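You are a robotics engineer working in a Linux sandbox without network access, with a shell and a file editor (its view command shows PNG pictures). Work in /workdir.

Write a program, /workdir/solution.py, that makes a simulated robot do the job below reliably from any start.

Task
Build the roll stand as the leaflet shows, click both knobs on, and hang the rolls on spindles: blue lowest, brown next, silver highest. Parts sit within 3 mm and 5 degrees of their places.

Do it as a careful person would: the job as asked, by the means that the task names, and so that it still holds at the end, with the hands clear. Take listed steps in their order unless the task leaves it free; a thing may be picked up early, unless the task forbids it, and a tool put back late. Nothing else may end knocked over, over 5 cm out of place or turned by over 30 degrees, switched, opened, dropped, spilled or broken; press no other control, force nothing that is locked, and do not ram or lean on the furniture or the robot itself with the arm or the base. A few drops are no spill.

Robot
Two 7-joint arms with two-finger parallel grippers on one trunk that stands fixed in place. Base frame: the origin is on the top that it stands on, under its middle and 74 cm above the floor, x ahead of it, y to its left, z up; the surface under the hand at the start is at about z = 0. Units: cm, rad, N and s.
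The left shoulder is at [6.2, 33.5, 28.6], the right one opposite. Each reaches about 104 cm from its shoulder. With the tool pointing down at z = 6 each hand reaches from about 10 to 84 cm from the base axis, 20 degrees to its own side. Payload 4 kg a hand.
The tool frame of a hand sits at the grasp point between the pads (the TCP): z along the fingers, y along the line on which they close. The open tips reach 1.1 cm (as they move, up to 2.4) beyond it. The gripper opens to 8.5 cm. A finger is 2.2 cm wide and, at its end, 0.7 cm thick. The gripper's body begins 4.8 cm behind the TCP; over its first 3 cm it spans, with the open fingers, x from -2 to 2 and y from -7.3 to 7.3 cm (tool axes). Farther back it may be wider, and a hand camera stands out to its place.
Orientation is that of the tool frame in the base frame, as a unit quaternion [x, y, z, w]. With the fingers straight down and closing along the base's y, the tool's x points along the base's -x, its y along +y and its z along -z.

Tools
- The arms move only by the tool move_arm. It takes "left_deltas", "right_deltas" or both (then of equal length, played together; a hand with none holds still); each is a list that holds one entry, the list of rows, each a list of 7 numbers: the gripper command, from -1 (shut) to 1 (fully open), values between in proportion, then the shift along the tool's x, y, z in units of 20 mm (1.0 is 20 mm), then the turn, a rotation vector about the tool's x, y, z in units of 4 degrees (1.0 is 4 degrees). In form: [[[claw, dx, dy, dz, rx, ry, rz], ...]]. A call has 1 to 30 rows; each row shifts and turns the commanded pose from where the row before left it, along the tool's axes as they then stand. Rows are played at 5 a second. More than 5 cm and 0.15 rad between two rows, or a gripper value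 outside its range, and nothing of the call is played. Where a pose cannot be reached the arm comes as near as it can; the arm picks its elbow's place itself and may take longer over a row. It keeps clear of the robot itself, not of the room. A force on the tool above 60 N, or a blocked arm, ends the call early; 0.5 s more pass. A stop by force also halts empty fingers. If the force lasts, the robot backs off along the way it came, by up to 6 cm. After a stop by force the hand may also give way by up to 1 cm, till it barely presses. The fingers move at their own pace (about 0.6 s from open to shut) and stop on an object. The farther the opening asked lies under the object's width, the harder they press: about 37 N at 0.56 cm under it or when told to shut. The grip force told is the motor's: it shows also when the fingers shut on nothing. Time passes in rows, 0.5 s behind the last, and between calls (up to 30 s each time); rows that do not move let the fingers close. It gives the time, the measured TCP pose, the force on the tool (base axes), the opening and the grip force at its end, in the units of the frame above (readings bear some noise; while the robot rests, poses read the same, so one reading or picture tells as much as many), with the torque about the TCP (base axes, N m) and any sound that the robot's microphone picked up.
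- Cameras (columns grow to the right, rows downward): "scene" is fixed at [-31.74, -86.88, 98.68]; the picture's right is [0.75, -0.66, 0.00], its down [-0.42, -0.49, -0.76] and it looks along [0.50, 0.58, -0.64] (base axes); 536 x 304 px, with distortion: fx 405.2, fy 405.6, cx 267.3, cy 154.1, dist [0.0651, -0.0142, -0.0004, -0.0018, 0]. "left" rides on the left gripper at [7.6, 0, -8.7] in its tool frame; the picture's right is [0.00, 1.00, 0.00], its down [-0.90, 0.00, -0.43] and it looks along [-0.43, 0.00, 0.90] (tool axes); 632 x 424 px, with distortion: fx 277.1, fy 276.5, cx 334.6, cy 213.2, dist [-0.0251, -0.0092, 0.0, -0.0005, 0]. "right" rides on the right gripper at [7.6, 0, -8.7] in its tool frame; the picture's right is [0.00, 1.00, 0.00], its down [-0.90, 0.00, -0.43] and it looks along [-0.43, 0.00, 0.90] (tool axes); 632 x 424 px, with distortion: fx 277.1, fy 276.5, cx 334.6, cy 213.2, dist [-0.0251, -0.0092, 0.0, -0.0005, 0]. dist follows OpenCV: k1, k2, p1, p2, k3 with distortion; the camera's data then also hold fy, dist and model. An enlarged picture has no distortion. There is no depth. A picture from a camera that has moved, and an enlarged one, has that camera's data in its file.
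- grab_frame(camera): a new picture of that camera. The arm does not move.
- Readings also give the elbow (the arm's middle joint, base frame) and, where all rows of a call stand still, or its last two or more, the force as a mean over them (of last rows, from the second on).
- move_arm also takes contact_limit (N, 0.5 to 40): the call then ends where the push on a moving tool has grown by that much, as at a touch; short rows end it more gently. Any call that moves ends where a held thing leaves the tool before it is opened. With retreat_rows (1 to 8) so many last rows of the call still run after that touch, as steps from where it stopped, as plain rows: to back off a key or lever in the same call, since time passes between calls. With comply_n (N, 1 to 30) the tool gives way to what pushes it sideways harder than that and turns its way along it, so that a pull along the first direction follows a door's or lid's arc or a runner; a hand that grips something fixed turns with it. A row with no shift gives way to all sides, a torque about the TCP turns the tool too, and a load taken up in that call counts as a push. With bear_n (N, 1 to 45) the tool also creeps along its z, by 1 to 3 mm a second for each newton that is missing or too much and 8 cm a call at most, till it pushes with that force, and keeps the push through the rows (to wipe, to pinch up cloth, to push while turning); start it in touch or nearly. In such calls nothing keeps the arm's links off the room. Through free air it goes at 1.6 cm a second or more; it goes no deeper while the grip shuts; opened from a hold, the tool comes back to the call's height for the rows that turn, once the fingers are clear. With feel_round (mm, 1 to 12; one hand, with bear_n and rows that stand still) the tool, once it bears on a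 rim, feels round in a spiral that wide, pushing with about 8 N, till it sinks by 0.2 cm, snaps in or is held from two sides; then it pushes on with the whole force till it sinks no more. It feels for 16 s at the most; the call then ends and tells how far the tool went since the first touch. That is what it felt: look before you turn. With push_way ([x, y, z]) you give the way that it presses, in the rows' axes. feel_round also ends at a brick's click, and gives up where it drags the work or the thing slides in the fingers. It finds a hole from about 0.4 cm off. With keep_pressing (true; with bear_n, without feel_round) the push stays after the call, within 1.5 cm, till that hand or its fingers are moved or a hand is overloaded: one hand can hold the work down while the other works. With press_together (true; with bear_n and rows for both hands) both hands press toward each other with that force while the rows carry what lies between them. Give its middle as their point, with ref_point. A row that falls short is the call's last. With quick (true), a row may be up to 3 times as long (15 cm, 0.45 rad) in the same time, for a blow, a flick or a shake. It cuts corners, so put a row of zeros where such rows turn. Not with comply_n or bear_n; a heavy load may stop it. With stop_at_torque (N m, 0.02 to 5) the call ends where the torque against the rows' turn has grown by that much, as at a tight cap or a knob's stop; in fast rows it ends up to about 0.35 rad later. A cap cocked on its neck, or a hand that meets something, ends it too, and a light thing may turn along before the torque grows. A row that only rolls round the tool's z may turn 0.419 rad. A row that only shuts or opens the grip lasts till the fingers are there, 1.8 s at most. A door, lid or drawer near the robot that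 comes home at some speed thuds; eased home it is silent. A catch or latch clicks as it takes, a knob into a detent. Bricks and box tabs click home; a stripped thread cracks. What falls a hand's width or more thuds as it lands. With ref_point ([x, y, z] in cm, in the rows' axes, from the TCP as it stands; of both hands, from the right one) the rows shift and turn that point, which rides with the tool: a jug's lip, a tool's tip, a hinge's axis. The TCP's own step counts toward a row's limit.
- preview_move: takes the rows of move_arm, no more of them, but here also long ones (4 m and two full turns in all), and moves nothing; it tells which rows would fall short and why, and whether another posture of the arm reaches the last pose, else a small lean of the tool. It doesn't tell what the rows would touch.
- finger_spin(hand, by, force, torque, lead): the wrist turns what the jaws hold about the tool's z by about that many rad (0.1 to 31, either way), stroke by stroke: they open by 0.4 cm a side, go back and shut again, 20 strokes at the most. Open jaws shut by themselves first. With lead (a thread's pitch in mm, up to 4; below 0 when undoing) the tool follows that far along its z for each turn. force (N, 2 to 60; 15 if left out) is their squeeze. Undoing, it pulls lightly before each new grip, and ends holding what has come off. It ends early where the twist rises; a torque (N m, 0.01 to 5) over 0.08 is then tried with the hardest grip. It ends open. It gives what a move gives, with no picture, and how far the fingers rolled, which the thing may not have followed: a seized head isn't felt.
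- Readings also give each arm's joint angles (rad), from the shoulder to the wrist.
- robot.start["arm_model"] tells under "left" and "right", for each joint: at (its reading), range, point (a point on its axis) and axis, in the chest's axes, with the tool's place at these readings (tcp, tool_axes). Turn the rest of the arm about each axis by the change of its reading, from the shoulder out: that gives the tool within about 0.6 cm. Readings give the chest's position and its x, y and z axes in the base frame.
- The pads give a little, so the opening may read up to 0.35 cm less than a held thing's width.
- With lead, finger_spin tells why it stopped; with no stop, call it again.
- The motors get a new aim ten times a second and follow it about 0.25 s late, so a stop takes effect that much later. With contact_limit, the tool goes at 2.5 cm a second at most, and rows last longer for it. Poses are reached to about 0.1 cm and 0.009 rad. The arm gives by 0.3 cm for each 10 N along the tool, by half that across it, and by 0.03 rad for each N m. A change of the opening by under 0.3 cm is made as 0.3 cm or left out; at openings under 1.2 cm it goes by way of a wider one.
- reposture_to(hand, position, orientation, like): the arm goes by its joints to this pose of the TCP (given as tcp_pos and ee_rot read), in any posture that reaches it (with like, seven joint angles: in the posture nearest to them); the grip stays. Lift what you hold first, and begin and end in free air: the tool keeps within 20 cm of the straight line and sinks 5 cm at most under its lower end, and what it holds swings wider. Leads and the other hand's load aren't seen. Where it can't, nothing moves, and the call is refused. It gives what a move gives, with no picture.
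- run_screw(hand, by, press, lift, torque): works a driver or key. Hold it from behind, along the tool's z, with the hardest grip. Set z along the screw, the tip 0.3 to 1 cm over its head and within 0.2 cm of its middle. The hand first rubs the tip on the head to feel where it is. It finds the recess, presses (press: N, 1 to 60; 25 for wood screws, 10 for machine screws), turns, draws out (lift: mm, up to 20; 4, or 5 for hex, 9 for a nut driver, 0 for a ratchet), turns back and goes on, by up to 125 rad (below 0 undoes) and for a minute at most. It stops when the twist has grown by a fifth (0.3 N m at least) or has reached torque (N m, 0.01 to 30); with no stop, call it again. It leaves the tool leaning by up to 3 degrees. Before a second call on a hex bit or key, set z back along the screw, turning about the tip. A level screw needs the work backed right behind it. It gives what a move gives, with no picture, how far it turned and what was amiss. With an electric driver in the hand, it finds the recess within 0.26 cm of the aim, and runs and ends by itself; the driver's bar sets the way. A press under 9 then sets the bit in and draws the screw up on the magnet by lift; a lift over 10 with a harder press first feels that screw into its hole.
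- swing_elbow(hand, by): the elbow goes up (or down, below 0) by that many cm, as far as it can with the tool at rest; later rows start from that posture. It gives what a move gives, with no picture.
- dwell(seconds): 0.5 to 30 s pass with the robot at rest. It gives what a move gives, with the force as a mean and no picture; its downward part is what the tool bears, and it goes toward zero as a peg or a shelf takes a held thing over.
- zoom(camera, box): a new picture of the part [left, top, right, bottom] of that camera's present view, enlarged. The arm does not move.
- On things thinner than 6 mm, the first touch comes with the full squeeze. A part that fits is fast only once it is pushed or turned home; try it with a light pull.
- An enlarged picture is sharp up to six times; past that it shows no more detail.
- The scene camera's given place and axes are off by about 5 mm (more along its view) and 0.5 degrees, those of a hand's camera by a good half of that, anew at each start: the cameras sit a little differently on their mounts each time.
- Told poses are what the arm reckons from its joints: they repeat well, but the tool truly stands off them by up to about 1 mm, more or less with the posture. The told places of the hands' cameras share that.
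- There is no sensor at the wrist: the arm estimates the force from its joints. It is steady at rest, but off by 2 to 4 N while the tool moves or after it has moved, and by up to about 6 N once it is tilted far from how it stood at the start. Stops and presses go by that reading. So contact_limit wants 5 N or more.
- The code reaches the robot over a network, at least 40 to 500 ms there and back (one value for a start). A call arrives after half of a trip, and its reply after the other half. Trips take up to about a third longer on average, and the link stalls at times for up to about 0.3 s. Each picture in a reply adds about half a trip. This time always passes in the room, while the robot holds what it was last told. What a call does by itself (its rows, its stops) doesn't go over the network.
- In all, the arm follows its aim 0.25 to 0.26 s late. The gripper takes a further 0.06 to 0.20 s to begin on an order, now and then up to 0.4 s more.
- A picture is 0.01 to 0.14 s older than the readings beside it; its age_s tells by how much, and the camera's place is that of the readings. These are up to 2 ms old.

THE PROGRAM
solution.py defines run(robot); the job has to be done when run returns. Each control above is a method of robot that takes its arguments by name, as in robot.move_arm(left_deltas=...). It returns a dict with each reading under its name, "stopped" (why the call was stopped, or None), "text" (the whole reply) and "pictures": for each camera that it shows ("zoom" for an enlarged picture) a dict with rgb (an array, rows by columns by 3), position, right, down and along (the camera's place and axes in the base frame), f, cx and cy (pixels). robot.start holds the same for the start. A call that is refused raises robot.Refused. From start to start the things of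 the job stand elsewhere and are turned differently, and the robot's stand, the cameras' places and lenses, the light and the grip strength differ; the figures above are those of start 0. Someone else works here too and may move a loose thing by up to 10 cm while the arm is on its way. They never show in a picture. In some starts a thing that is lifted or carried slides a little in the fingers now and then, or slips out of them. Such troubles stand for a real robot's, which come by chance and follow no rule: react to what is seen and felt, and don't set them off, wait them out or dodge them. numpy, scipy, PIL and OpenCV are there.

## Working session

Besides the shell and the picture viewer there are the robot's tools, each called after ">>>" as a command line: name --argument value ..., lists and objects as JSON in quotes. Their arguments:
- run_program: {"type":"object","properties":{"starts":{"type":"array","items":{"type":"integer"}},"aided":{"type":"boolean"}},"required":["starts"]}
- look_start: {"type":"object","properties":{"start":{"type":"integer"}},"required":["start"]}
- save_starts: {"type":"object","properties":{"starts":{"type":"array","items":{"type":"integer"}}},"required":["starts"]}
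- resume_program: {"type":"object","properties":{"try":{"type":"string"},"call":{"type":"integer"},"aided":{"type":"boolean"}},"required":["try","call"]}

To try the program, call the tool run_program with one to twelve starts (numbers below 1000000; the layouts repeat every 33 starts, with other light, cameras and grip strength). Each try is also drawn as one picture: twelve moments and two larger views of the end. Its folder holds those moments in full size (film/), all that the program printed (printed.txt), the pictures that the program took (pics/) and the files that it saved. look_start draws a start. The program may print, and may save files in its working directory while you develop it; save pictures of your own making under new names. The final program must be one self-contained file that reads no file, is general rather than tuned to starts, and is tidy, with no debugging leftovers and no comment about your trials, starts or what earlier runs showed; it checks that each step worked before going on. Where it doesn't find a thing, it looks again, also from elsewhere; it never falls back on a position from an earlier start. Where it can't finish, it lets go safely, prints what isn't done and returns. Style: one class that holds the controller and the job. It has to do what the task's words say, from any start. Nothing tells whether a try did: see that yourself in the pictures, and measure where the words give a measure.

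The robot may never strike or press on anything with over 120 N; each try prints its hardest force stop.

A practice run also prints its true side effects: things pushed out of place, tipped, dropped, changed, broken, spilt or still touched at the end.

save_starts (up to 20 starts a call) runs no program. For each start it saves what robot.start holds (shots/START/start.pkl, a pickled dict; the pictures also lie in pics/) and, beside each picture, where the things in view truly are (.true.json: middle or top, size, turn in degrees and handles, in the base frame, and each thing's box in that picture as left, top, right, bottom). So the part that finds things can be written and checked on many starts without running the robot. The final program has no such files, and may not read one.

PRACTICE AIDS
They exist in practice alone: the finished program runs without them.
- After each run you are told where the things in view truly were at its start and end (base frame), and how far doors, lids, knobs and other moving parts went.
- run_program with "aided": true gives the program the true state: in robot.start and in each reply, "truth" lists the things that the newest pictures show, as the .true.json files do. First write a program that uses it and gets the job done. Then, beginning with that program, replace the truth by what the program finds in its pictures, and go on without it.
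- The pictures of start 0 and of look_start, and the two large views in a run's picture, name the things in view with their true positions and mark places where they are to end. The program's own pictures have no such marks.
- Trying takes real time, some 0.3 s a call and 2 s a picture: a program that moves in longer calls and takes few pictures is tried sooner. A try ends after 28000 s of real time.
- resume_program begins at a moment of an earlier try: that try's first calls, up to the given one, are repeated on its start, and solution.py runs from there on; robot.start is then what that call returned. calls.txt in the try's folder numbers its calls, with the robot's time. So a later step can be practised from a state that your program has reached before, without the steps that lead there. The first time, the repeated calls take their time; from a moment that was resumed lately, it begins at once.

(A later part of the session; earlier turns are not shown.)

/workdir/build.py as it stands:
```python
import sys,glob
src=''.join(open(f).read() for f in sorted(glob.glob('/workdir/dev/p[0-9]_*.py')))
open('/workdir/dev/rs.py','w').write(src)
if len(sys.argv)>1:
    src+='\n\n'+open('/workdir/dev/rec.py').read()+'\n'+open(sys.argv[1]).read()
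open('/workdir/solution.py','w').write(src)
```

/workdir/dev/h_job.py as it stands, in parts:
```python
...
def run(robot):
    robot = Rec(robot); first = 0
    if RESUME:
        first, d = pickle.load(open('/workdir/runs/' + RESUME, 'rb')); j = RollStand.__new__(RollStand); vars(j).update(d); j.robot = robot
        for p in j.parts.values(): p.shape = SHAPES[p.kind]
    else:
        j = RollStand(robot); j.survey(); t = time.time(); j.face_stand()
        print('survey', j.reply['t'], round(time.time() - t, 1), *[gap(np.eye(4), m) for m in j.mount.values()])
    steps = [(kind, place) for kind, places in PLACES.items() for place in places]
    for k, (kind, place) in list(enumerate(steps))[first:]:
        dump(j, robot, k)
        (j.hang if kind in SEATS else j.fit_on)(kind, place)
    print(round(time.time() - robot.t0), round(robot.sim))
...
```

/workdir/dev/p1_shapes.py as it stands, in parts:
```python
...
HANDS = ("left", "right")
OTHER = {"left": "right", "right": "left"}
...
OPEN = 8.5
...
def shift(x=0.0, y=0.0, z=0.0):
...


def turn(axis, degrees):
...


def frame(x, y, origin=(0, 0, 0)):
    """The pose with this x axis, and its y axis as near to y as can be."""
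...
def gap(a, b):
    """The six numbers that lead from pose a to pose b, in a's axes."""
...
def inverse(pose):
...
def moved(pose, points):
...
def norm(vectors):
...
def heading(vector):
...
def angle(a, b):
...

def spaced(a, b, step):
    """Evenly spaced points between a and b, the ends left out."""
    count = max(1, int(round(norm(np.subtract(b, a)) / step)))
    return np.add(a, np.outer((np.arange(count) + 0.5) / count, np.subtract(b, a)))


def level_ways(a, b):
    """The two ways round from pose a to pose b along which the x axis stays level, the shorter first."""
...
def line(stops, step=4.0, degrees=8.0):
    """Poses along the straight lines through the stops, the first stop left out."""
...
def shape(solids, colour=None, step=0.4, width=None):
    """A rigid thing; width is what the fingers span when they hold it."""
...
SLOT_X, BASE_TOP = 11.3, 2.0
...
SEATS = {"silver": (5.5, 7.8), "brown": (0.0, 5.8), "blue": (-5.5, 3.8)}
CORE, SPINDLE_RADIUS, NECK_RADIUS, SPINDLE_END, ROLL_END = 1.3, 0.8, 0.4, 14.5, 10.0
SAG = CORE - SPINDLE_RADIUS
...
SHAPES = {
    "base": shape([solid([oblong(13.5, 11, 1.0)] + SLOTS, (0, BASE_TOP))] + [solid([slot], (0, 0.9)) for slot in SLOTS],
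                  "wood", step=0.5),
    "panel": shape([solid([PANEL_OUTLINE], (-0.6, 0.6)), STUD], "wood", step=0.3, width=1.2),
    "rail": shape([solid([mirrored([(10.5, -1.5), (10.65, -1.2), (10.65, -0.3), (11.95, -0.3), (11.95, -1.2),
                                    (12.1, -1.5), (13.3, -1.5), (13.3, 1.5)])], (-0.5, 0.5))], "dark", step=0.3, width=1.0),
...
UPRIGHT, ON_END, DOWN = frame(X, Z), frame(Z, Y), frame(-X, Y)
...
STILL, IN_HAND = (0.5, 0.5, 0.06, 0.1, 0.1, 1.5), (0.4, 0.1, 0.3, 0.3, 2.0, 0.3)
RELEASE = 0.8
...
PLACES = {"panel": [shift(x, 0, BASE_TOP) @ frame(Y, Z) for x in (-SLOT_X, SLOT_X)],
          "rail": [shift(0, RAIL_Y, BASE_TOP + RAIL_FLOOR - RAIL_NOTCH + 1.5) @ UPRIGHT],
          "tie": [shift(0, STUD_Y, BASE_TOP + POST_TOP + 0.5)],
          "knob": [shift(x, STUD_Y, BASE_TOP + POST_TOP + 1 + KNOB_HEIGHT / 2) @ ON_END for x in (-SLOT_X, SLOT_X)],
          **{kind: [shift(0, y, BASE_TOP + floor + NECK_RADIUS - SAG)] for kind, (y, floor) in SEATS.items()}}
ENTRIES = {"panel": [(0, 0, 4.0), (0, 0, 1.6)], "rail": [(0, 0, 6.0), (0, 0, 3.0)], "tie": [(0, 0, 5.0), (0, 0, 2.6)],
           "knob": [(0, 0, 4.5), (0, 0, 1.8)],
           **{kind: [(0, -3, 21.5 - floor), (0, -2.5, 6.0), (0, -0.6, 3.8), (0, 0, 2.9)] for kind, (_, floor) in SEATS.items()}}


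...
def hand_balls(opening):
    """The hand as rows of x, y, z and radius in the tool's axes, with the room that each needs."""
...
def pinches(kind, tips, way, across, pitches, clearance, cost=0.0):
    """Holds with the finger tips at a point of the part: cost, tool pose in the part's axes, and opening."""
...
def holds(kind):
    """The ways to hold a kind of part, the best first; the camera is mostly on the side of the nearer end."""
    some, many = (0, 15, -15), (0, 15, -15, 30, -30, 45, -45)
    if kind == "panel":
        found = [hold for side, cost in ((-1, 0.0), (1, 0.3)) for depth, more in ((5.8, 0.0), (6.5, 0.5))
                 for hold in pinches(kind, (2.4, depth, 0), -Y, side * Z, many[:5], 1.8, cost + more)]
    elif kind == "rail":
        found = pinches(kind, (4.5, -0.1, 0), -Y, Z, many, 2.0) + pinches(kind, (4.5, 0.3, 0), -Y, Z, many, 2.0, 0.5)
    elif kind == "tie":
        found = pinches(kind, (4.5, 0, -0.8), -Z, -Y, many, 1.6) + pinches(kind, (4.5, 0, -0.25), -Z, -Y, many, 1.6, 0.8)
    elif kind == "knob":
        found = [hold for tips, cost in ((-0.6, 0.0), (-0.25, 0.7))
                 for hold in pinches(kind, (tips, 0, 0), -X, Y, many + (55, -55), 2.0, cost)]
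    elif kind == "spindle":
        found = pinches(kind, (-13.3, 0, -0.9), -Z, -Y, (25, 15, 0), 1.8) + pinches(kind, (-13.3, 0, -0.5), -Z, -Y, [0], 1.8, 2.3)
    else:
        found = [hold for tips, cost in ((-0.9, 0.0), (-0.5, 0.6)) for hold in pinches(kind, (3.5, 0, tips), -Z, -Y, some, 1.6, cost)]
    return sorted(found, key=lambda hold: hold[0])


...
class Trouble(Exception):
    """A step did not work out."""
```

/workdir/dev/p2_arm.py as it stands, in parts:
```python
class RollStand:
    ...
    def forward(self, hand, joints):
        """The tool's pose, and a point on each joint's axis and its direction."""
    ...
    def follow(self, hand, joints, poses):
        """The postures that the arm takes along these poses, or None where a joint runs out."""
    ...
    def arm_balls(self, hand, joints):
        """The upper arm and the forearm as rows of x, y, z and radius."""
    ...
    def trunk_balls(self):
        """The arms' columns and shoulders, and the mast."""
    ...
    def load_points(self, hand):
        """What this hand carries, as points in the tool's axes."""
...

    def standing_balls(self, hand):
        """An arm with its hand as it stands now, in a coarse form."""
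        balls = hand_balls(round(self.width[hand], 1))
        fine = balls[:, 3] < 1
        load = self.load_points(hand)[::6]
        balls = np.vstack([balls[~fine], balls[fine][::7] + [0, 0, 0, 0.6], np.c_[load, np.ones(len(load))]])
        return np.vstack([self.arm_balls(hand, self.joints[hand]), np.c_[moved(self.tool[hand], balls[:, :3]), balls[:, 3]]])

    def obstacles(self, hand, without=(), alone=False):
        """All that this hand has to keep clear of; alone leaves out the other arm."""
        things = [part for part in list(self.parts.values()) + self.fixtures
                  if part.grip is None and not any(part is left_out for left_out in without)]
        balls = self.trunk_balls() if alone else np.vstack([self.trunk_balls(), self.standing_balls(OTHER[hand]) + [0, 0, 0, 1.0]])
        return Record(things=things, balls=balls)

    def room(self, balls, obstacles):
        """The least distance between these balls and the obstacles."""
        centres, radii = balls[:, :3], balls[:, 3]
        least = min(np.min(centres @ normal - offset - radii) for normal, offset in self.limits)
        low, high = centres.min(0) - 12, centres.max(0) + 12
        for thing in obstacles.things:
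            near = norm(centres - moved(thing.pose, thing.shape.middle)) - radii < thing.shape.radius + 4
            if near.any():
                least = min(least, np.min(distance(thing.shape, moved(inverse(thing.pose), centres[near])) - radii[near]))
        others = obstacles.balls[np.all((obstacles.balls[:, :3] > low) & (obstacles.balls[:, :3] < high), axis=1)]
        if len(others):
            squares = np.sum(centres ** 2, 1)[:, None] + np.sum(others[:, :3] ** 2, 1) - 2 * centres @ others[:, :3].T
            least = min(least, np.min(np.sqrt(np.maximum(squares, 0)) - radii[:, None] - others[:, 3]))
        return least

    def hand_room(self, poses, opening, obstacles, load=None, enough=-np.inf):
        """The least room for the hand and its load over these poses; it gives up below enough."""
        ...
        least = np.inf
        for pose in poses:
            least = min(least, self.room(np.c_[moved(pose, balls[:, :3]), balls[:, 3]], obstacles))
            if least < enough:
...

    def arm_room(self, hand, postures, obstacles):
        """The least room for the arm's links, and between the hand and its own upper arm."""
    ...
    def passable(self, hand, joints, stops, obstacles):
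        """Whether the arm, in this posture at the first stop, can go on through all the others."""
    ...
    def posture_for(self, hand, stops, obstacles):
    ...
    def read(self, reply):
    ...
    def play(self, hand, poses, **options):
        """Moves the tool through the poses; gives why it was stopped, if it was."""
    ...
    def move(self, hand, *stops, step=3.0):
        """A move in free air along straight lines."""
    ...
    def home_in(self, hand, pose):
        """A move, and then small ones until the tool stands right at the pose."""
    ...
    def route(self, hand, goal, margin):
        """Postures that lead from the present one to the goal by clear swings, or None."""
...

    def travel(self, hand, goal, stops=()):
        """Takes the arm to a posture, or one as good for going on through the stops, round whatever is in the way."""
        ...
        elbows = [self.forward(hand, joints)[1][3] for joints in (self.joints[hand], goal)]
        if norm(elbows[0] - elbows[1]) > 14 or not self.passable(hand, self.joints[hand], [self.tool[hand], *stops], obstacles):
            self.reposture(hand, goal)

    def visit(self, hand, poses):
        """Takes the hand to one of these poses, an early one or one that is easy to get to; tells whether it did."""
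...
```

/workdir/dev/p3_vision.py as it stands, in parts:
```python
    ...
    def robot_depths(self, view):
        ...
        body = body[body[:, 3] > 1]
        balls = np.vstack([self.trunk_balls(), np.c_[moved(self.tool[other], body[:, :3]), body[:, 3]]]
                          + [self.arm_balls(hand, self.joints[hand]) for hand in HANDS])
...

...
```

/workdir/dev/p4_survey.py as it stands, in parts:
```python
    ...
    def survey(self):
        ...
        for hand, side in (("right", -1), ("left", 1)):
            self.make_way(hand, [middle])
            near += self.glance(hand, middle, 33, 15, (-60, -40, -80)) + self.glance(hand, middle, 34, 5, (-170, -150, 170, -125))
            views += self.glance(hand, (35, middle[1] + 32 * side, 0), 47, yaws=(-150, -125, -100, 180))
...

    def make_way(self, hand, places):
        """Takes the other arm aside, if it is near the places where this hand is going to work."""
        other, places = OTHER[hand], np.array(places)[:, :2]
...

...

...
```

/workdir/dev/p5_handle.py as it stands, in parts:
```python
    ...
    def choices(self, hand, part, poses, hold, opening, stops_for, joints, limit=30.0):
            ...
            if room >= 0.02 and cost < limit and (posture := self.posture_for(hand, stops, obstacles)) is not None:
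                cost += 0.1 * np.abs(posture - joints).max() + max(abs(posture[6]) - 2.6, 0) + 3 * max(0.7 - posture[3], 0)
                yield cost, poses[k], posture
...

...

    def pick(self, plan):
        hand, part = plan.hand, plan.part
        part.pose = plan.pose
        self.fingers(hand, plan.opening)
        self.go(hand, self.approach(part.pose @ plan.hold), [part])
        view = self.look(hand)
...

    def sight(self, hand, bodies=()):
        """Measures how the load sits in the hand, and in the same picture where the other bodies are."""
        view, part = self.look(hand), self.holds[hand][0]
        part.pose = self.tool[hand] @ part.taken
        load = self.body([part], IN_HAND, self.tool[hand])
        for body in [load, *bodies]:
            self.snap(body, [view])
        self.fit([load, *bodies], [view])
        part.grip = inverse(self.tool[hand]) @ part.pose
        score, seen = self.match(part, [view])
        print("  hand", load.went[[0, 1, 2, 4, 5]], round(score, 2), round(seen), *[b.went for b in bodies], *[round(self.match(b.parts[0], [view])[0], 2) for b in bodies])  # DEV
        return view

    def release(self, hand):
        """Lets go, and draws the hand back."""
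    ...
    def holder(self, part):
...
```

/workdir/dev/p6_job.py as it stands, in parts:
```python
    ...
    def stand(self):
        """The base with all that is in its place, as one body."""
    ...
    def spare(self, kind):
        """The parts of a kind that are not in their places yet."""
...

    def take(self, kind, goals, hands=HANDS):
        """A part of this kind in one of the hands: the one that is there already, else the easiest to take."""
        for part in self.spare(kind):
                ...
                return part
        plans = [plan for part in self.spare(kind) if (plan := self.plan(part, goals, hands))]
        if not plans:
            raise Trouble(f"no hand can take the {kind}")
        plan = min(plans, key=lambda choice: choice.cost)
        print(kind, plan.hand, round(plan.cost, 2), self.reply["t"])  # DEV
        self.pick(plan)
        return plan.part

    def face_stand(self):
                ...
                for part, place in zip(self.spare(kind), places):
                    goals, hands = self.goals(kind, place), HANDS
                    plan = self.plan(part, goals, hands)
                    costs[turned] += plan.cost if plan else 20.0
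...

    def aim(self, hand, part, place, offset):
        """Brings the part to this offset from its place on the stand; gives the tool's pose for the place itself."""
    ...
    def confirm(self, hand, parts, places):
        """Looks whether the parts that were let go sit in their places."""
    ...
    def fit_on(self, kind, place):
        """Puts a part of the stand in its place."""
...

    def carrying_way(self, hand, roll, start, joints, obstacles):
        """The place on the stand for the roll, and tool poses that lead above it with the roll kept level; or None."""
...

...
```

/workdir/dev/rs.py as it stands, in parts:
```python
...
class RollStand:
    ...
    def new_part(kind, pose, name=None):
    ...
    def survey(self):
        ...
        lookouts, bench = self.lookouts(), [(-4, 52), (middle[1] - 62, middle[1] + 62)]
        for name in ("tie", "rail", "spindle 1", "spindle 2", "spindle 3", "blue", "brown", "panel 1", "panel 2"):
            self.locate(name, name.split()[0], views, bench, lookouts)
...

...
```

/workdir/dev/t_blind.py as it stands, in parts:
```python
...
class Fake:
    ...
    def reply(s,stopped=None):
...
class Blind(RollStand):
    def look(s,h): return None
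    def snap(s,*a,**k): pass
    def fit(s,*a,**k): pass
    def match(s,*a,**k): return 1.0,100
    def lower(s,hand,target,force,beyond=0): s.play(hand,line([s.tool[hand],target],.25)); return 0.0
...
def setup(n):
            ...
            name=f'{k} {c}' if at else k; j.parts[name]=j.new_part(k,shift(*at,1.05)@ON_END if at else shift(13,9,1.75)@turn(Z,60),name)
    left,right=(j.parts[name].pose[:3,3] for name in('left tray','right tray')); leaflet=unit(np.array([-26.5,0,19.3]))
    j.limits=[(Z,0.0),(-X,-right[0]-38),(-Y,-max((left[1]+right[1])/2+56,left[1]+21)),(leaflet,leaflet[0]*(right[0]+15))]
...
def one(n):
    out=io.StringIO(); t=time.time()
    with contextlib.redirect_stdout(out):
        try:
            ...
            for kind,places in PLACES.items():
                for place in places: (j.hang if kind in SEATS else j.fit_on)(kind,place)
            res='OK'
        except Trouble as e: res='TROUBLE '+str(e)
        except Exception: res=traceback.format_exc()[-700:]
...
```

```bash
cd /workdir && python3 - <<'E'
p='dev/p1_shapes.py'; s=open(p).read()
s=s.replace('''          **{kind: [shift(0, y, BASE_TOP + floor + NECK_RADIUS - SAG)] for kind, (y, floor) in SEATS.items()}}
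''','''          "spindle": [shift(0, y, BASE_TOP + floor + NECK_RADIUS) for y, floor in SEATS.values()]}
''')
s=s.replace('''           "knob": [(0, 0, 4.5), (0, 0, 1.8)],
           **{kind: [(0, -3, 21.5 - floor), (0, -2.5, 6.0), (0, -0.6, 3.8), (0, 0, 2.9)] for kind, (_, floor) in SEATS.items()}}
''','''           "knob": [(0, 0, 4.5), (0, 0, 1.8)], "spindle": [(0, -2, 17.0), (0, -1, 5.5), (0, 0, 3.0)]}
''')
open(p,'w').write(s)

p='dev/p2_arm.py'; s=open(p).read()
a=s.index("    def standing_balls"); b=s.index("    def obstacles")
s=s[:a]+'''    def coarse_balls(self, hand, joints):
        """An arm in this posture with its hand and its load, in a coarse form."""
        balls = hand_balls(round(self.width[hand], 1))
        fine = balls[:, 3] < 1
        load = self.load_points(hand)[::6]
        balls = np.vstack([balls[~fine], balls[fine][::7] + [0, 0, 0, 0.6], np.c_[load, np.ones(len(load))]])
        return np.vstack([self.arm_balls(hand, joints), carried(self.forward(hand, joints)[0], balls)])

'''+s[b:]
s=s.replace('''        balls = self.trunk_balls() if alone else np.vstack([self.trunk_balls(), self.standing_balls(OTHER[hand]) + [0, 0, 0, 1.0]])
        return Record(things=things, balls=balls)
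''','''        other = [] if alone else [self.coarse_balls(OTHER[hand], self.joints[OTHER[hand]]) + [0, 0, 0, 1.0]]
        return Record(things=things, balls=np.vstack([self.trunk_balls()] + other))
''')
a=s.index("        if len(others):\n"); b=s.index("    def hand_room")
s=s[:a]+'''        return min(least, apart(balls, others))

'''+s[b:]
s=s.replace("self.room(np.c_[moved(pose, balls[:, :3]), balls[:, 3]], obstacles)","self.room(carried(pose, balls), obstacles)")
a=s.index("    def visit")
s=s[:a]+'''    def make_way(self, hand, postures):
        """Takes the other arm aside, if it is low or near where this arm is going to be."""
        other, now = OTHER[hand], self.joints[OTHER[hand]]
        postures = list(np.linspace(self.joints[hand], postures[0], 4)[1:-1]) + list(postures)
        needed = np.vstack([self.coarse_balls(hand, joints) for joints in postures])
        if apart(needed, self.coarse_balls(other, now)) > 9 and self.tool[other][2, 3] > 20:
            return
        wall, obstacles, choices = -self.limits[2][1], self.obstacles(other), []
        spots = [(x, y, 30) for x in (34, 22, 44) for y in ((wall - 17, wall - 26, wall - 36) if other == "left" else (-32, -44, -56, -66))]
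        for spot, yaw in itertools.product(spots, (heading(-self.tool[other][:3, 0]), -90, 180, 90)):
            pose = shift(*spot) @ turn(Z, yaw) @ DOWN
            if self.hand_room([pose], self.width[other], obstacles, self.load_points(other)) > 3:
                for joints in self.postures(other, pose)[:2]:
                    free = apart(needed, self.coarse_balls(other, joints))
                    if self.arm_room(other, [joints], obstacles) > 2:
                        choices.append((2 * np.abs(joints - now).max() + 6 * max(abs(joints[6]) - 2.5, 0) - min(free, 14), joints))
        if not self.travel_to_one(other, choices):
            raise Trouble(f"the {other} arm cannot make way")

    def travel_to_one(self, hand, choices, before=None):
        """Takes the arm to the cheapest of these postures to which there is a way; tells whether it did."""
        for _, joints in sorted(choices, key=lambda choice: choice[0])[:5]:
            if before:
                before(hand, [joints])
            if self.route(hand, joints, 1.2):
                self.travel(hand, joints)
                return True
        return False

    def visit(self, hand, poses):
        """Takes the hand to one of these poses, an early one or one that is easy to get to; tells whether it did."""
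        obstacles, choices = self.obstacles(hand, alone=True), []
        for rank, pose in enumerate(poses):
            if len(choices) < 4 and self.hand_room([pose], self.width[hand], obstacles, self.load_points(hand)) > 1.5:
                joints = self.posture_for(hand, [pose], obstacles)
                if joints is not None:
                    choices.append((0.3 * rank + np.abs(joints - self.joints[hand]).max() + 3 * max(abs(joints[6]) - 2.5, 0), joints))
        return self.travel_to_one(hand, choices, self.make_way)

    def go(self, hand, stops, without=()):
        """Takes the hand to the first of the stops, in a posture that is good for the others."""
        posture = self.posture_for(hand, stops, self.obstacles(hand, without, alone=True))
        if posture is None:
            raise Trouble(f"the {hand} arm cannot reach there")
        self.make_way(hand, [posture] + self.follow(hand, posture, line(stops, 3.0))[::-4])
        self.travel(hand, posture, stops[1:])
'''
open(p,'w').write(s)

p='dev/p1_shapes.py'; s=open(p).read()
s=s.replace('''def spaced(''','''def carried(pose, balls):
    """Balls are rows of x, y, z and radius."""
    return np.c_[moved(pose, balls[:, :3]), balls[:, 3]]


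def apart(balls, others):
    """The least distance between two sets of balls."""
    squares = np.sum(balls[:, :3] ** 2, 1)[:, None] + np.sum(others[:, :3] ** 2, 1) - 2 * balls[:, :3] @ others[:, :3].T
    return np.min(np.sqrt(np.maximum(squares, 0)) - balls[:, 3:] - others[:, 3], initial=np.inf)


def spaced(''')
open(p,'w').write(s)

p='dev/p3_vision.py'; s=open(p).read()
s=s.replace("np.c_[moved(self.tool[other], body[:, :3]), body[:, 3]]]","carried(self.tool[other], body)]")
open(p,'w').write(s)

p='dev/p4_survey.py'; s=open(p).read()
s=s[:s.index("\n    def make_way")]
s=s.replace("            self.make_way(hand, [middle])\n","")
open(p,'w').write(s)

p='dev/p5_handle.py'; s=open(p).read()
a=s.index("    def go("); b=s.index("    def pick(")
s=s[:a]+s[b:]
s=s.replace('''        view, part = self.look(hand), self.holds[hand][0]
        part.pose = self.tool[hand] @ part.taken
        load = self.body([part], IN_HAND, self.tool[hand])
        for body in [load, *bodies]:
            self.snap(body, [view])
        self.fit([load, *bodies], [view])
        part.grip = inverse(self.tool[hand]) @ part.pose
        score, seen = self.match(part, [view])
''','''        view, parts = self.look(hand), self.holds[hand]
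        for part in parts:
            part.pose = self.tool[hand] @ part.taken
        load = self.body(parts, IN_HAND, self.tool[hand])
        for body in [load, *bodies]:
            self.snap(body, [view])
        self.fit([load, *bodies], [view])
        for part in parts:
            part.grip = inverse(self.tool[hand]) @ part.pose
        score, seen = self.match(part, [view])
''')
open(p,'w').write(s)

p='dev/p6_job.py'; s=open(p).read()
s=s[:s.index("    def carrying_way")]+'''    def carrying_way(self, hand, spindle, place, start, joints, obstacles):
        """The spindle's pose in its place, and tool poses that lead there from the start with it kept level; or None."""
        hold, delivery = inverse(spindle.grip), partial(self.delivery, "spindle")
        load = moved(spindle.grip, np.vstack([SHAPES[kind].points[::12] for kind in ("spindle", "brown")]))
        goals = self.goals("spindle", place)
        choices = [choice for half in (goals[:len(goals) // 2], goals[len(goals) // 2:])
                   for choice in self.choices(hand, spindle, half, hold, spindle.shape.width + RELEASE, delivery, joints)]
        for _, goal, _ in sorted(choices, key=lambda choice: choice[0]):
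            stops = delivery(goal @ hold)
            for way in level_ways(start, stops[0] @ spindle.grip):
                way = [pose @ hold for pose in way]
                if self.hand_room(way, spindle.shape.width, obstacles, load, 1.0) >= 1.0 and self.passable(hand, joints, way + stops[1:], obstacles):
                    return goal, way + stops[1:]
        return None

    def meeting(self, roll, spindle, place):
        """A posture and the further stops for each hand, which bring the spindle into the roll high above the stand."""
        hand, other = self.holder(spindle), self.holder(roll)
        side = 1 if other == "left" else -1
        obstacles = {each: self.obstacles(each, alone=True) for each in HANDS}
        for spin, yaw, y, x in itertools.product((0, 20, -20), (0, 20, -20), (16, 6, 26), (34, 42, 28)):
            pose = shift(x, side * y, 24) @ turn(Z, 90 * side + yaw)
            tool, holding = pose @ inverse(spindle.grip), pose @ turn(X, spin) @ inverse(roll.grip)
            stops = [pose @ shift(x=-(ROLL_END + SPINDLE_END + 6)) @ inverse(spindle.grip), tool]
            leaving = [holding, holding @ shift(z=-7)]
            posture = self.posture_for(other, leaving, obstacles[other])
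            if posture is None or apart(carried(tool, hand_balls(spindle.shape.width)), carried(holding, hand_balls(OPEN))) < 2:
                continue
            for joints in self.postures(hand, stops[0])[:3]:
                if self.passable(hand, joints, stops, obstacles[hand]):
                    threaded = self.follow(hand, joints, line(stops, 3.0))[-1]
                    found = self.carrying_way(hand, spindle, place, pose, threaded, obstacles[hand])
                    if found and apart(self.arm_balls(hand, threaded), self.arm_balls(other, posture)) > 3:
                        return {other: (posture, leaving[1:]), hand: (joints, found[1])}
        raise Trouble(f"the hands cannot bring a spindle and the {roll.name} roll together")

    def thread(self, roll, spindle, place):
        """Pushes the spindle through the roll until both ends stand out alike, and leaves the roll hanging on it."""
        hand, other = self.holder(spindle), self.holder(roll)
        ways = self.meeting(roll, spindle, place)
        self.make_way(other, [ways[other][0]])
        for each in (other, hand):
            self.travel(each, *ways[each], alone=True)
            self.sight(each)
        centred = frame(roll.pose[:3, 0], spindle.pose[:3, 1], roll.pose[:3, 3])
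        self.home_in(hand, centred @ shift(x=-(ROLL_END + SPINDLE_END + 1)) @ inverse(spindle.grip))
        stopped = self.play(hand, line([self.tool[hand], centred @ inverse(spindle.grip)], 1.0), contact_limit=6)
        print("  thread", gap(centred, spindle.pose), self.reply[hand + "_force"], stopped)  # DEV
        if stopped:
            raise Trouble("the spindle does not go into the roll")
        view = self.sight(other)
        body = self.body([spindle], (0.3, 0.3, 0.3, 0.1, 0.1, 0.1))
        self.snap(body, [view])
        self.fit([body], [view])
        print("  head", gap(roll.pose, spindle.pose), np.round(self.match(spindle, [view]), 2))  # DEV
        off = (spindle.pose[:3, 3] - roll.pose[:3, 3]) @ roll.pose[:3, 0]
        self.move(other, shift(*roll.pose[:3, 0] * off - SAG * Z) @ self.tool[other], step=0.3)
        self.release(other)
        self.holds[hand] = [spindle, roll]
        spindle.taken = spindle.grip
        roll.grip = roll.taken = inverse(self.tool[hand]) @ shift(z=-SAG) @ self.tool[hand] @ spindle.grip
        self.look(other)  # DEV
        self.sight(hand)

    def take_pair(self, kind, place):
        """The roll in one hand and a spindle in the other."""
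        roll, plans = self.parts[kind], []
        held = next((spindle for spindle in self.spare("spindle") if self.holder(spindle)), None)
        if held and self.holder(roll):
            return roll, held
        for hand in HANDS:
            if all(part.kind == "spindle" for part in self.holds[hand]) and all(part is roll for part in self.holds[OTHER[hand]]):
                pair = [self.best_plan("spindle", self.goals("spindle", place), [hand])] if held is None else []
                pair += [] if self.holder(roll) else [self.best_plan(kind, [], [OTHER[hand]])]
                plans += [pair] * all(pair)
        if not plans:
            raise Trouble(f"the hands cannot take the {kind} roll and a spindle")
        for plan in min(plans, key=lambda pair: sum(plan.cost for plan in pair) + 1.5 * (pair[0].hand == "left") * (pair[0].part is not roll)):
            self.pick(plan)
        return self.take_pair(kind, place)

    def hang(self, kind, place):
        """Puts a spindle through a roll, and lays it in its notches."""
        roll, spindle = self.take_pair(kind, place)
        hand, base = self.holder(spindle), self.parts["base"]
        if self.holder(roll) != hand:
            self.thread(roll, spindle, place)
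        found = self.carrying_way(hand, spindle, place, spindle.pose, self.joints[hand], self.obstacles(hand, alone=True))
        if found is None:
            raise Trouble(f"no level way for the {kind} roll")
        goal, stops = found
        print("  hang", np.round(angle(stops[-1][:3, 2], -Z)), self.reply["t"])  # DEV
        self.make_way(hand, self.follow(hand, self.joints[hand], line(stops, 3.0))[::-4])
        self.move(hand, *stops[1:-3], step=2.5)
        place = inverse(base.pose) @ goal
        for offset in ENTRIES["spindle"][1:]:
            target = self.aim(hand, spindle, place, offset)
        height = self.lower(hand, target, 6)
        print("  lower", round(height, 2), self.reply[hand + "_force"], bool(self.reply["stopped"]))  # DEV
        self.sight(hand, [self.stand()])
        self.release(hand)
        self.confirm(hand, [spindle, roll], [place, shift(z=-SAG) @ place])
'''
s=s.replace('''        plans = [plan for part in self.spare(kind) if (plan := self.plan(part, goals, hands))]
        if not plans:
            raise Trouble(f"no hand can take the {kind}")
        plan = min(plans, key=lambda choice: choice.cost)
        print(kind, plan.hand, round(plan.cost, 2), self.reply["t"])  # DEV
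        self.pick(plan)
''','''        plan = self.best_plan(kind, goals)
        if plan is None:
            raise Trouble(f"no hand can take the {kind}")
        self.pick(plan)
''').replace('''    def take(self, kind, goals, hands=HANDS):
''','''    def best_plan(self, kind, goals, hands=HANDS):
        plans = [plan for part in self.spare(kind) if (plan := self.plan(part, goals, hands))]
        return min(plans, key=lambda plan: plan.cost, default=None)

    def take(self, kind, goals):
''')
s=s.replace('''                    goals, hands = self.goals(kind, place), HANDS
''','''                    goals, hands = self.goals(kind, place), ["right"] if kind == "spindle" else HANDS
''')
open(p,'w').write(s)

p='dev/p5_handle.py'; s=open(p).read()
s=s.replace('''        part.pose = plan.pose
''','''        part.pose = plan.pose
        print(part.kind, hand, round(plan.cost, 2), self.reply["t"])  # DEV
''')
open(p,'w').write(s)

p='dev/p2_arm.py'; s=open(p).read()
s=s.replace("def travel(self, hand, goal, stops=()):","def travel(self, hand, goal, stops=(), alone=False):")
s=s.replace('''        if norm(elbows[0] - elbows[1]) > 14 or not''','''        obstacles = self.obstacles(hand, alone=alone)
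        if norm(elbows[0] - elbows[1]) > 14 or not''')
open(p,'w').write(s)
p='dev/t_blind.py'; s=open(p).read()
s=s.replace('''                for place in places: (j.hang if kind in SEATS else j.fit_on)(kind,place)''','''                for place,roll in zip(places,SEATS): j.hang(roll,place) if kind=='spindle' else j.fit_on(kind,place)''').replace("Pool(4)","Pool(2)")
open(p,'w').write(s)
p='dev/h_job.py'; s=open(p).read()
s=s.replace("steps = [(kind, place) for kind, places in PLACES.items() for place in places]","steps = [(roll if kind == 'spindle' else kind, place) for kind, places in PLACES.items() for place, roll in zip(places, SEATS)]")
open(p,'w').write(s)
E
python3 build.py; cd dev; OMP_NUM_THREADS=1 python3 t_blind.py 5 0
```

```text
5 TROUBLE the hands cannot bring a spindle and the silver roll together t=187 rep=0 cpu=23 | paL1.2 paL1.2 raR0.2 tiR0.2 knR0.4 knL0.6 spR4.5 siL0.7 | []
0 TROUBLE the right arm cannot make way t=168 rep=4 cpu=19 | paL1.3 paL1.2 raR0.7 tiR0.7 knR0.5 knL2.3 | []
```

```bash
cd /workdir/dev && cat > t_room.py <<'E'
from t_blind import *
r,j=setup(5); base=j.parts['base']
for kind,places in PLACES.items():
    for part,place in zip(j.spare(kind),places):
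        if kind=='spindle':
            obs=j.obstacles('right',[part],alone=True)
            for c,hold,o in holds(kind):
                print(kind,c,'pick',round(j.hand_room([j.parts['spindle 3'].pose@hold],o,j.obstacles('right',[j.parts['spindle 3']],alone=True)),2),[ (sp,round(j.hand_room([base.pose@place@turn(X,sp)@hold],part.shape.width+.8,obs),2),round(j.hand_room(line(j.delivery(kind,base.pose@place@turn(X,sp)@hold),1.5),part.shape.width+.8,obs),2)) for sp in (0,8,16,25,35)].__repr__().replace('np.float64',''))
        part.pose=base.pose@place
for c,hold,o in holds('spindle'):
    print([round(apart(carried(hold,hand_balls(1.6)),carried(turn(X,s)@holds('silver')[0][1],hand_balls(OPEN))),1) for s in (0,20,40)])
E
python3 t_room.py
```

```text
spindle 0.0 pick -0.43 [(0, (-0.06), (-0.35)), (8, (-0.07), (-0.1)), (16, (-0.06), (-0.06)), (25, (-0.06), (-0.06)), (35, (-0.06), (-0.06))]
spindle 0.6666666666666666 pick 0.46 [(0, (-0.35), (-0.79)), (8, (-0.6), (-0.6)), (16, (-0.7), (-0.7)), (25, (-0.08), (-0.08)), (35, (0.01), (0.01))]
spindle 1.6666666666666667 pick 0.71 [(0, (-0.7), (-0.7)), (8, (-0.5), (-0.57)), (16, (-0.67), (-0.67)), (25, (-0.2), (-0.2)), (35, (0.2), (0.17))]
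spindle 2.3 pick 0.88 [(0, (-0.55), (-0.77)), (8, (-0.54), (-0.54)), (16, (-0.54), (-0.54)), (25, (-0.0), (-0.0)), (35, (0.2), (0.2))]
spindle 0.0 pick -1.35 [(0, (-0.06), (-0.06)), (8, (-0.06), (-0.06)), (16, (-0.06), (-0.06)), (25, (-0.06), (-0.06)), (35, (-0.06), (-0.06))]
spindle 0.6666666666666666 pick -0.41 [(0, (0.01), (0.01)), (8, (0.01), (0.01)), (16, (0.01), (0.01)), (25, (0.01), (0.01)), (35, (0.01), (0.01))]
spindle 1.6666666666666667 pick 0.71 [(0, (-0.3), (-0.3)), (8, (0.2), (0.2)), (16, (0.2), (0.2)), (25, (0.2), (0.2)), (35, (0.2), (0.2))]
spindle 2.3 pick 0.88 [(0, (0.05), (0.05)), (8, (0.2), (0.2)), (16, (0.2), (0.2)), (25, (0.2), (0.2)), (35, (0.2), (0.2))]
spindle 0.0 pick -1.35 [(0, (-0.06), (-0.06)), (8, (-0.06), (-0.06)), (16, (-0.06), (-0.06)), (25, (-0.06), (-0.06)), (35, (-0.06), (-0.06))]
spindle 0.6666666666666666 pick -0.41 [(0, (0.01), (0.01)), (8, (0.01), (0.01)), (16, (0.01), (0.01)), (25, (0.01), (0.01)), (35, (0.01), (-0.32))]
spindle 1.6666666666666667 pick 0.71 [(0, (-0.3), (-0.3)), (8, (0.2), (0.2)), (16, (0.2), (0.2)), (25, (0.2), (0.2)), (35, (0.17), (-1.89))]
spindle 2.3 pick 1.11 [(0, (0.05), (0.05)), (8, (0.2), (0.2)), (16, (0.2), (0.2)), (25, (0.2), (0.2)), (35, (-0.05), (-1.89))]
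[np.float64(6.6), np.float64(6.9), np.float64(8.5)]
[np.float64(4.2), np.float64(4.6), np.float64(6.4)]
[np.float64(0.7), np.float64(1.2), np.float64(3.6)]
[np.float64(0.6), np.float64(1.2), np.float64(3.7)]
```

```bash
cd /workdir && python3 - <<'E'
p='dev/p1_shapes.py'; s=open(p).read()
s=s.replace('''        found = pinches(kind, (-13.3, 0, -0.9), -Z, -Y, (25, 15, 0), 1.8) + pinches(kind, (-13.3, 0, -0.5), -Z, -Y, [0], 1.8, 2.3)
''','''        found = [hold for x, tips, pitch, cost in ((-13.75, -0.9, 25, 0.0), (-13.65, -0.9, 15, 0.6), (-13.45, -0.9, 0, 1.6), (-13.45, -0.5, 0, 2.3))
                 for hold in pinches(kind, (x, 0, tips), -Z, -Y, [pitch], 1.8, cost)]
''')
open(p,'w').write(s)
p='dev/p6_job.py'; s=open(p).read()
s=s.replace("itertools.product((0, 20, -20), (0, 20, -20), (16, 6, 26)","itertools.product((0, 20, -20, 40, -40), (0, 20, -20), (16, 6, 26)")
s=s.replace("carried(holding, hand_balls(OPEN))) < 2:","carried(holding, hand_balls(roll.shape.width))) < 2:")
open(p,'w').write(s)
p='dev/t_blind.py'; s=open(p).read()
s=s.replace("res='TROUBLE '+str(e)","res='TROUBLE '+str(e); print(traceback.format_exc(),{h:(j.tool[h][:3,3],j.joints[h]) for h in HANDS})")
open(p,'w').write(s)
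E
python3 build.py; cd dev; OMP_NUM_THREADS=1 python3 t_blind.py 5 0; tail -22 /tmp/blind_0.txt
```

```text
5 OK t=332 rep=0 cpu=37 | paL1.2 paL1.2 raR0.2 tiR0.2 knR0.4 knL0.6 spR3.6 siL0.7 spR2.3 brL0.1 spR2.3 blL0.1 | [29, 15, 15]
0 TROUBLE the right arm cannot make way t=168 rep=4 cpu=23 | paL1.3 paL1.2 raR0.7 tiR0.7 knR0.5 knL2.3 | []
  lower 0.0 [0, 0, 0] False
  push 0.0 [0, 0, 0]           
  hand [0. 0. 0. 0. 0.] 1.0 100 [0. 0. 0. 0. 0. 0.] 1.0
  misfit 0.0
  confirm knob 2 1.0 0.0 [ 0.     0.    -0.001  0.    -0.     0.   ]
knob left 2.32 144
 pick knob 1 left [0. 0. 0. 0. 0. 0.] 1.0 100
  hand [0. 0. 0. 0. 0.] 1.0 100
Traceback (most recent call last):
  File "/workdir/dev/t_blind.py", line 71, in one
    for place,roll in zip(places,SEATS): j.hang(roll,place) if kind=='spindle' else j.fit_on(kind,place)
                                                                                    ~~~~~~~~^^^^^^^^^^^^
  File "/workdir/dev/rs.py", line 1421, in fit_on
    self.go(hand, delivery(goal @ inverse(part.grip)))
    ~~~~~~~^^^^^^^^^^^^^^^^^^^^^^^^^^^^^^^^^^^^^^^^^^^
  File "/workdir/dev/rs.py", line 945, in go
    self.make_way(hand, [posture] + self.follow(hand, posture, line(stops, 3.0))[::-4])
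    ~~~~~~~~~~~~~^^^^^^^^^^^^^^^^^^^^^^^^^^^^^^^^^^^^^^^^^^^^^^^^^^^^^^^^^^^^^^^^^^^^^^
  File "/workdir/dev/rs.py", line 918, in make_way
    raise Trouble(f"the {other} arm cannot make way")
rs.Trouble: the right arm cannot make way
 {'left': (array([ 17.096, -35.674,   9.95 ]), array([ 1.413,  1.156,  0.019,  0.563, -0.017,  1.423, -1.734])), 'right': (array([ 22., -56.,  30.]), array([-0.232, -0.082,  0.688,  1.946,  0.054,  1.259,  0.901]))}
```

```bash
cd /workdir && python3 - <<'E'
p='dev/p2_arm.py'; s=open(p).read()
s=s.replace('''        if apart(needed, self.coarse_balls(other, now)) > 9 and self.tool[other][2, 3] > 20:
            return
''','''        present = apart(needed, self.coarse_balls(other, now)) if self.tool[other][2, 3] > 20 else -np.inf
        if present > 9:
            return
''')
s=s.replace("if self.arm_room(other, [joints], obstacles) > 2:","if free > present + 2 and self.arm_room(other, [joints], obstacles) > 2:")
s=s.replace('''        if not self.travel_to_one(other, choices):
            raise Trouble(f"the {other} arm cannot make way")
''','''        self.travel_to_one(other, choices)
''')
open(p,'w').write(s)
p='dev/p5_handle.py'; s=open(p).read()
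s=s.replace("+ 3 * max(0.7 - posture[3], 0)","+ 4 * max(1.1 - posture[3], 0)")
open(p,'w').write(s)
E
python3 build.py; cd dev; (OMP_NUM_THREADS=1 timeout 570 python3 t_blind.py $(seq 0 25))
```

```text
0 OK t=358 rep=4 cpu=40 | paL1.3 paL1.2 raR0.7 tiR0.7 knR0.5 knL3.4 spR3.9 siL1.7 spR3.0 brL0.1 spR3.0 blL0.1 | [29, 15, 15]
1 OK t=383 rep=3 cpu=41 | paL1.6 paL1.4 raR0.2 tiR0.9 knL0.6 knL0.5 spR4.0 siL0.9 spR2.3 brL0.1 spR2.8 blL0.1 | [26, 15, 8]
2 OK t=350 rep=1 cpu=42 | paL1.5 paL1.4 raR0.5 tiR0.5 knL0.5 knL2.9 spR3.9 siL0.8 spR2.5 brL0.1 spR2.5 blL0.1 | [42, 15, 15]
3 TROUBLE no clear way for the right arm t=162 rep=3 cpu=24 | paL1.5 paL1.2 raR0.5 tiR0.4 knR1.0 knR5.7 | []multiprocessing.pool.RemoteTraceback: 
"""
Traceback (most recent call last):
  File "/workdir/dev/t_blind.py", line 77, in one
    return f"{n} {res} t={r.t:.0f} rep={r.rep} cpu={time.time()-t:.0f} | {brief} | {[int(float(l.split()[1])) for l in L if l.startswith('  hang')]}"
                          ^
UnboundLocalError: cannot access local variable 'r' where it is not associated with a value
"""

The above exception was the direct cause of the following exception:

Traceback (most recent call last):
  File "/workdir/dev/t_blind.py", line 81, in <module>
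    for s in p.imap(one,ns): print(s,flush=True)
             ~~~~~~^^^^^^^^
UnboundLocalError: cannot access local variable 'r' where it is not associated with a value
```

```bash
cd /workdir && python3 - <<'E'
p='dev/t_blind.py'; s=open(p).read()
s=s.replace("    left,right=(j.parts[name].pose","""    for k,y in (('left tray',1),('right tray',-1)):
        if k not in j.parts: j.parts[k]=j.new_part(k,(j.parts['brown'].pose@shift(0,-3.3,-3.9) if y>0 else j.parts['tie'].pose@shift(0,-7.6,-2.3))@turn(Z,90))
    left,right=(j.parts[name].pose""")
s=s.replace("    out=io.StringIO(); t=time.time()\n","    out=io.StringIO(); t=time.time(); r=Fake(None)\n")
open(p,'w').write(s)
E
cd dev; python3 -c "
from t_blind import *
r,j=setup(4); print(j.parts.keys())" 2>&1 | tail -3; cd ..; python3 build.py dev/h_job.py
```

```text
dict_keys(['base', 'panel 1', 'panel 2', 'spindle 1', 'blue', 'spindle 2', 'brown', 'spindle 3', 'silver', 'rail', 'tie', 'knob 1', 'knob 2', 'right tray', 'left tray'])
```

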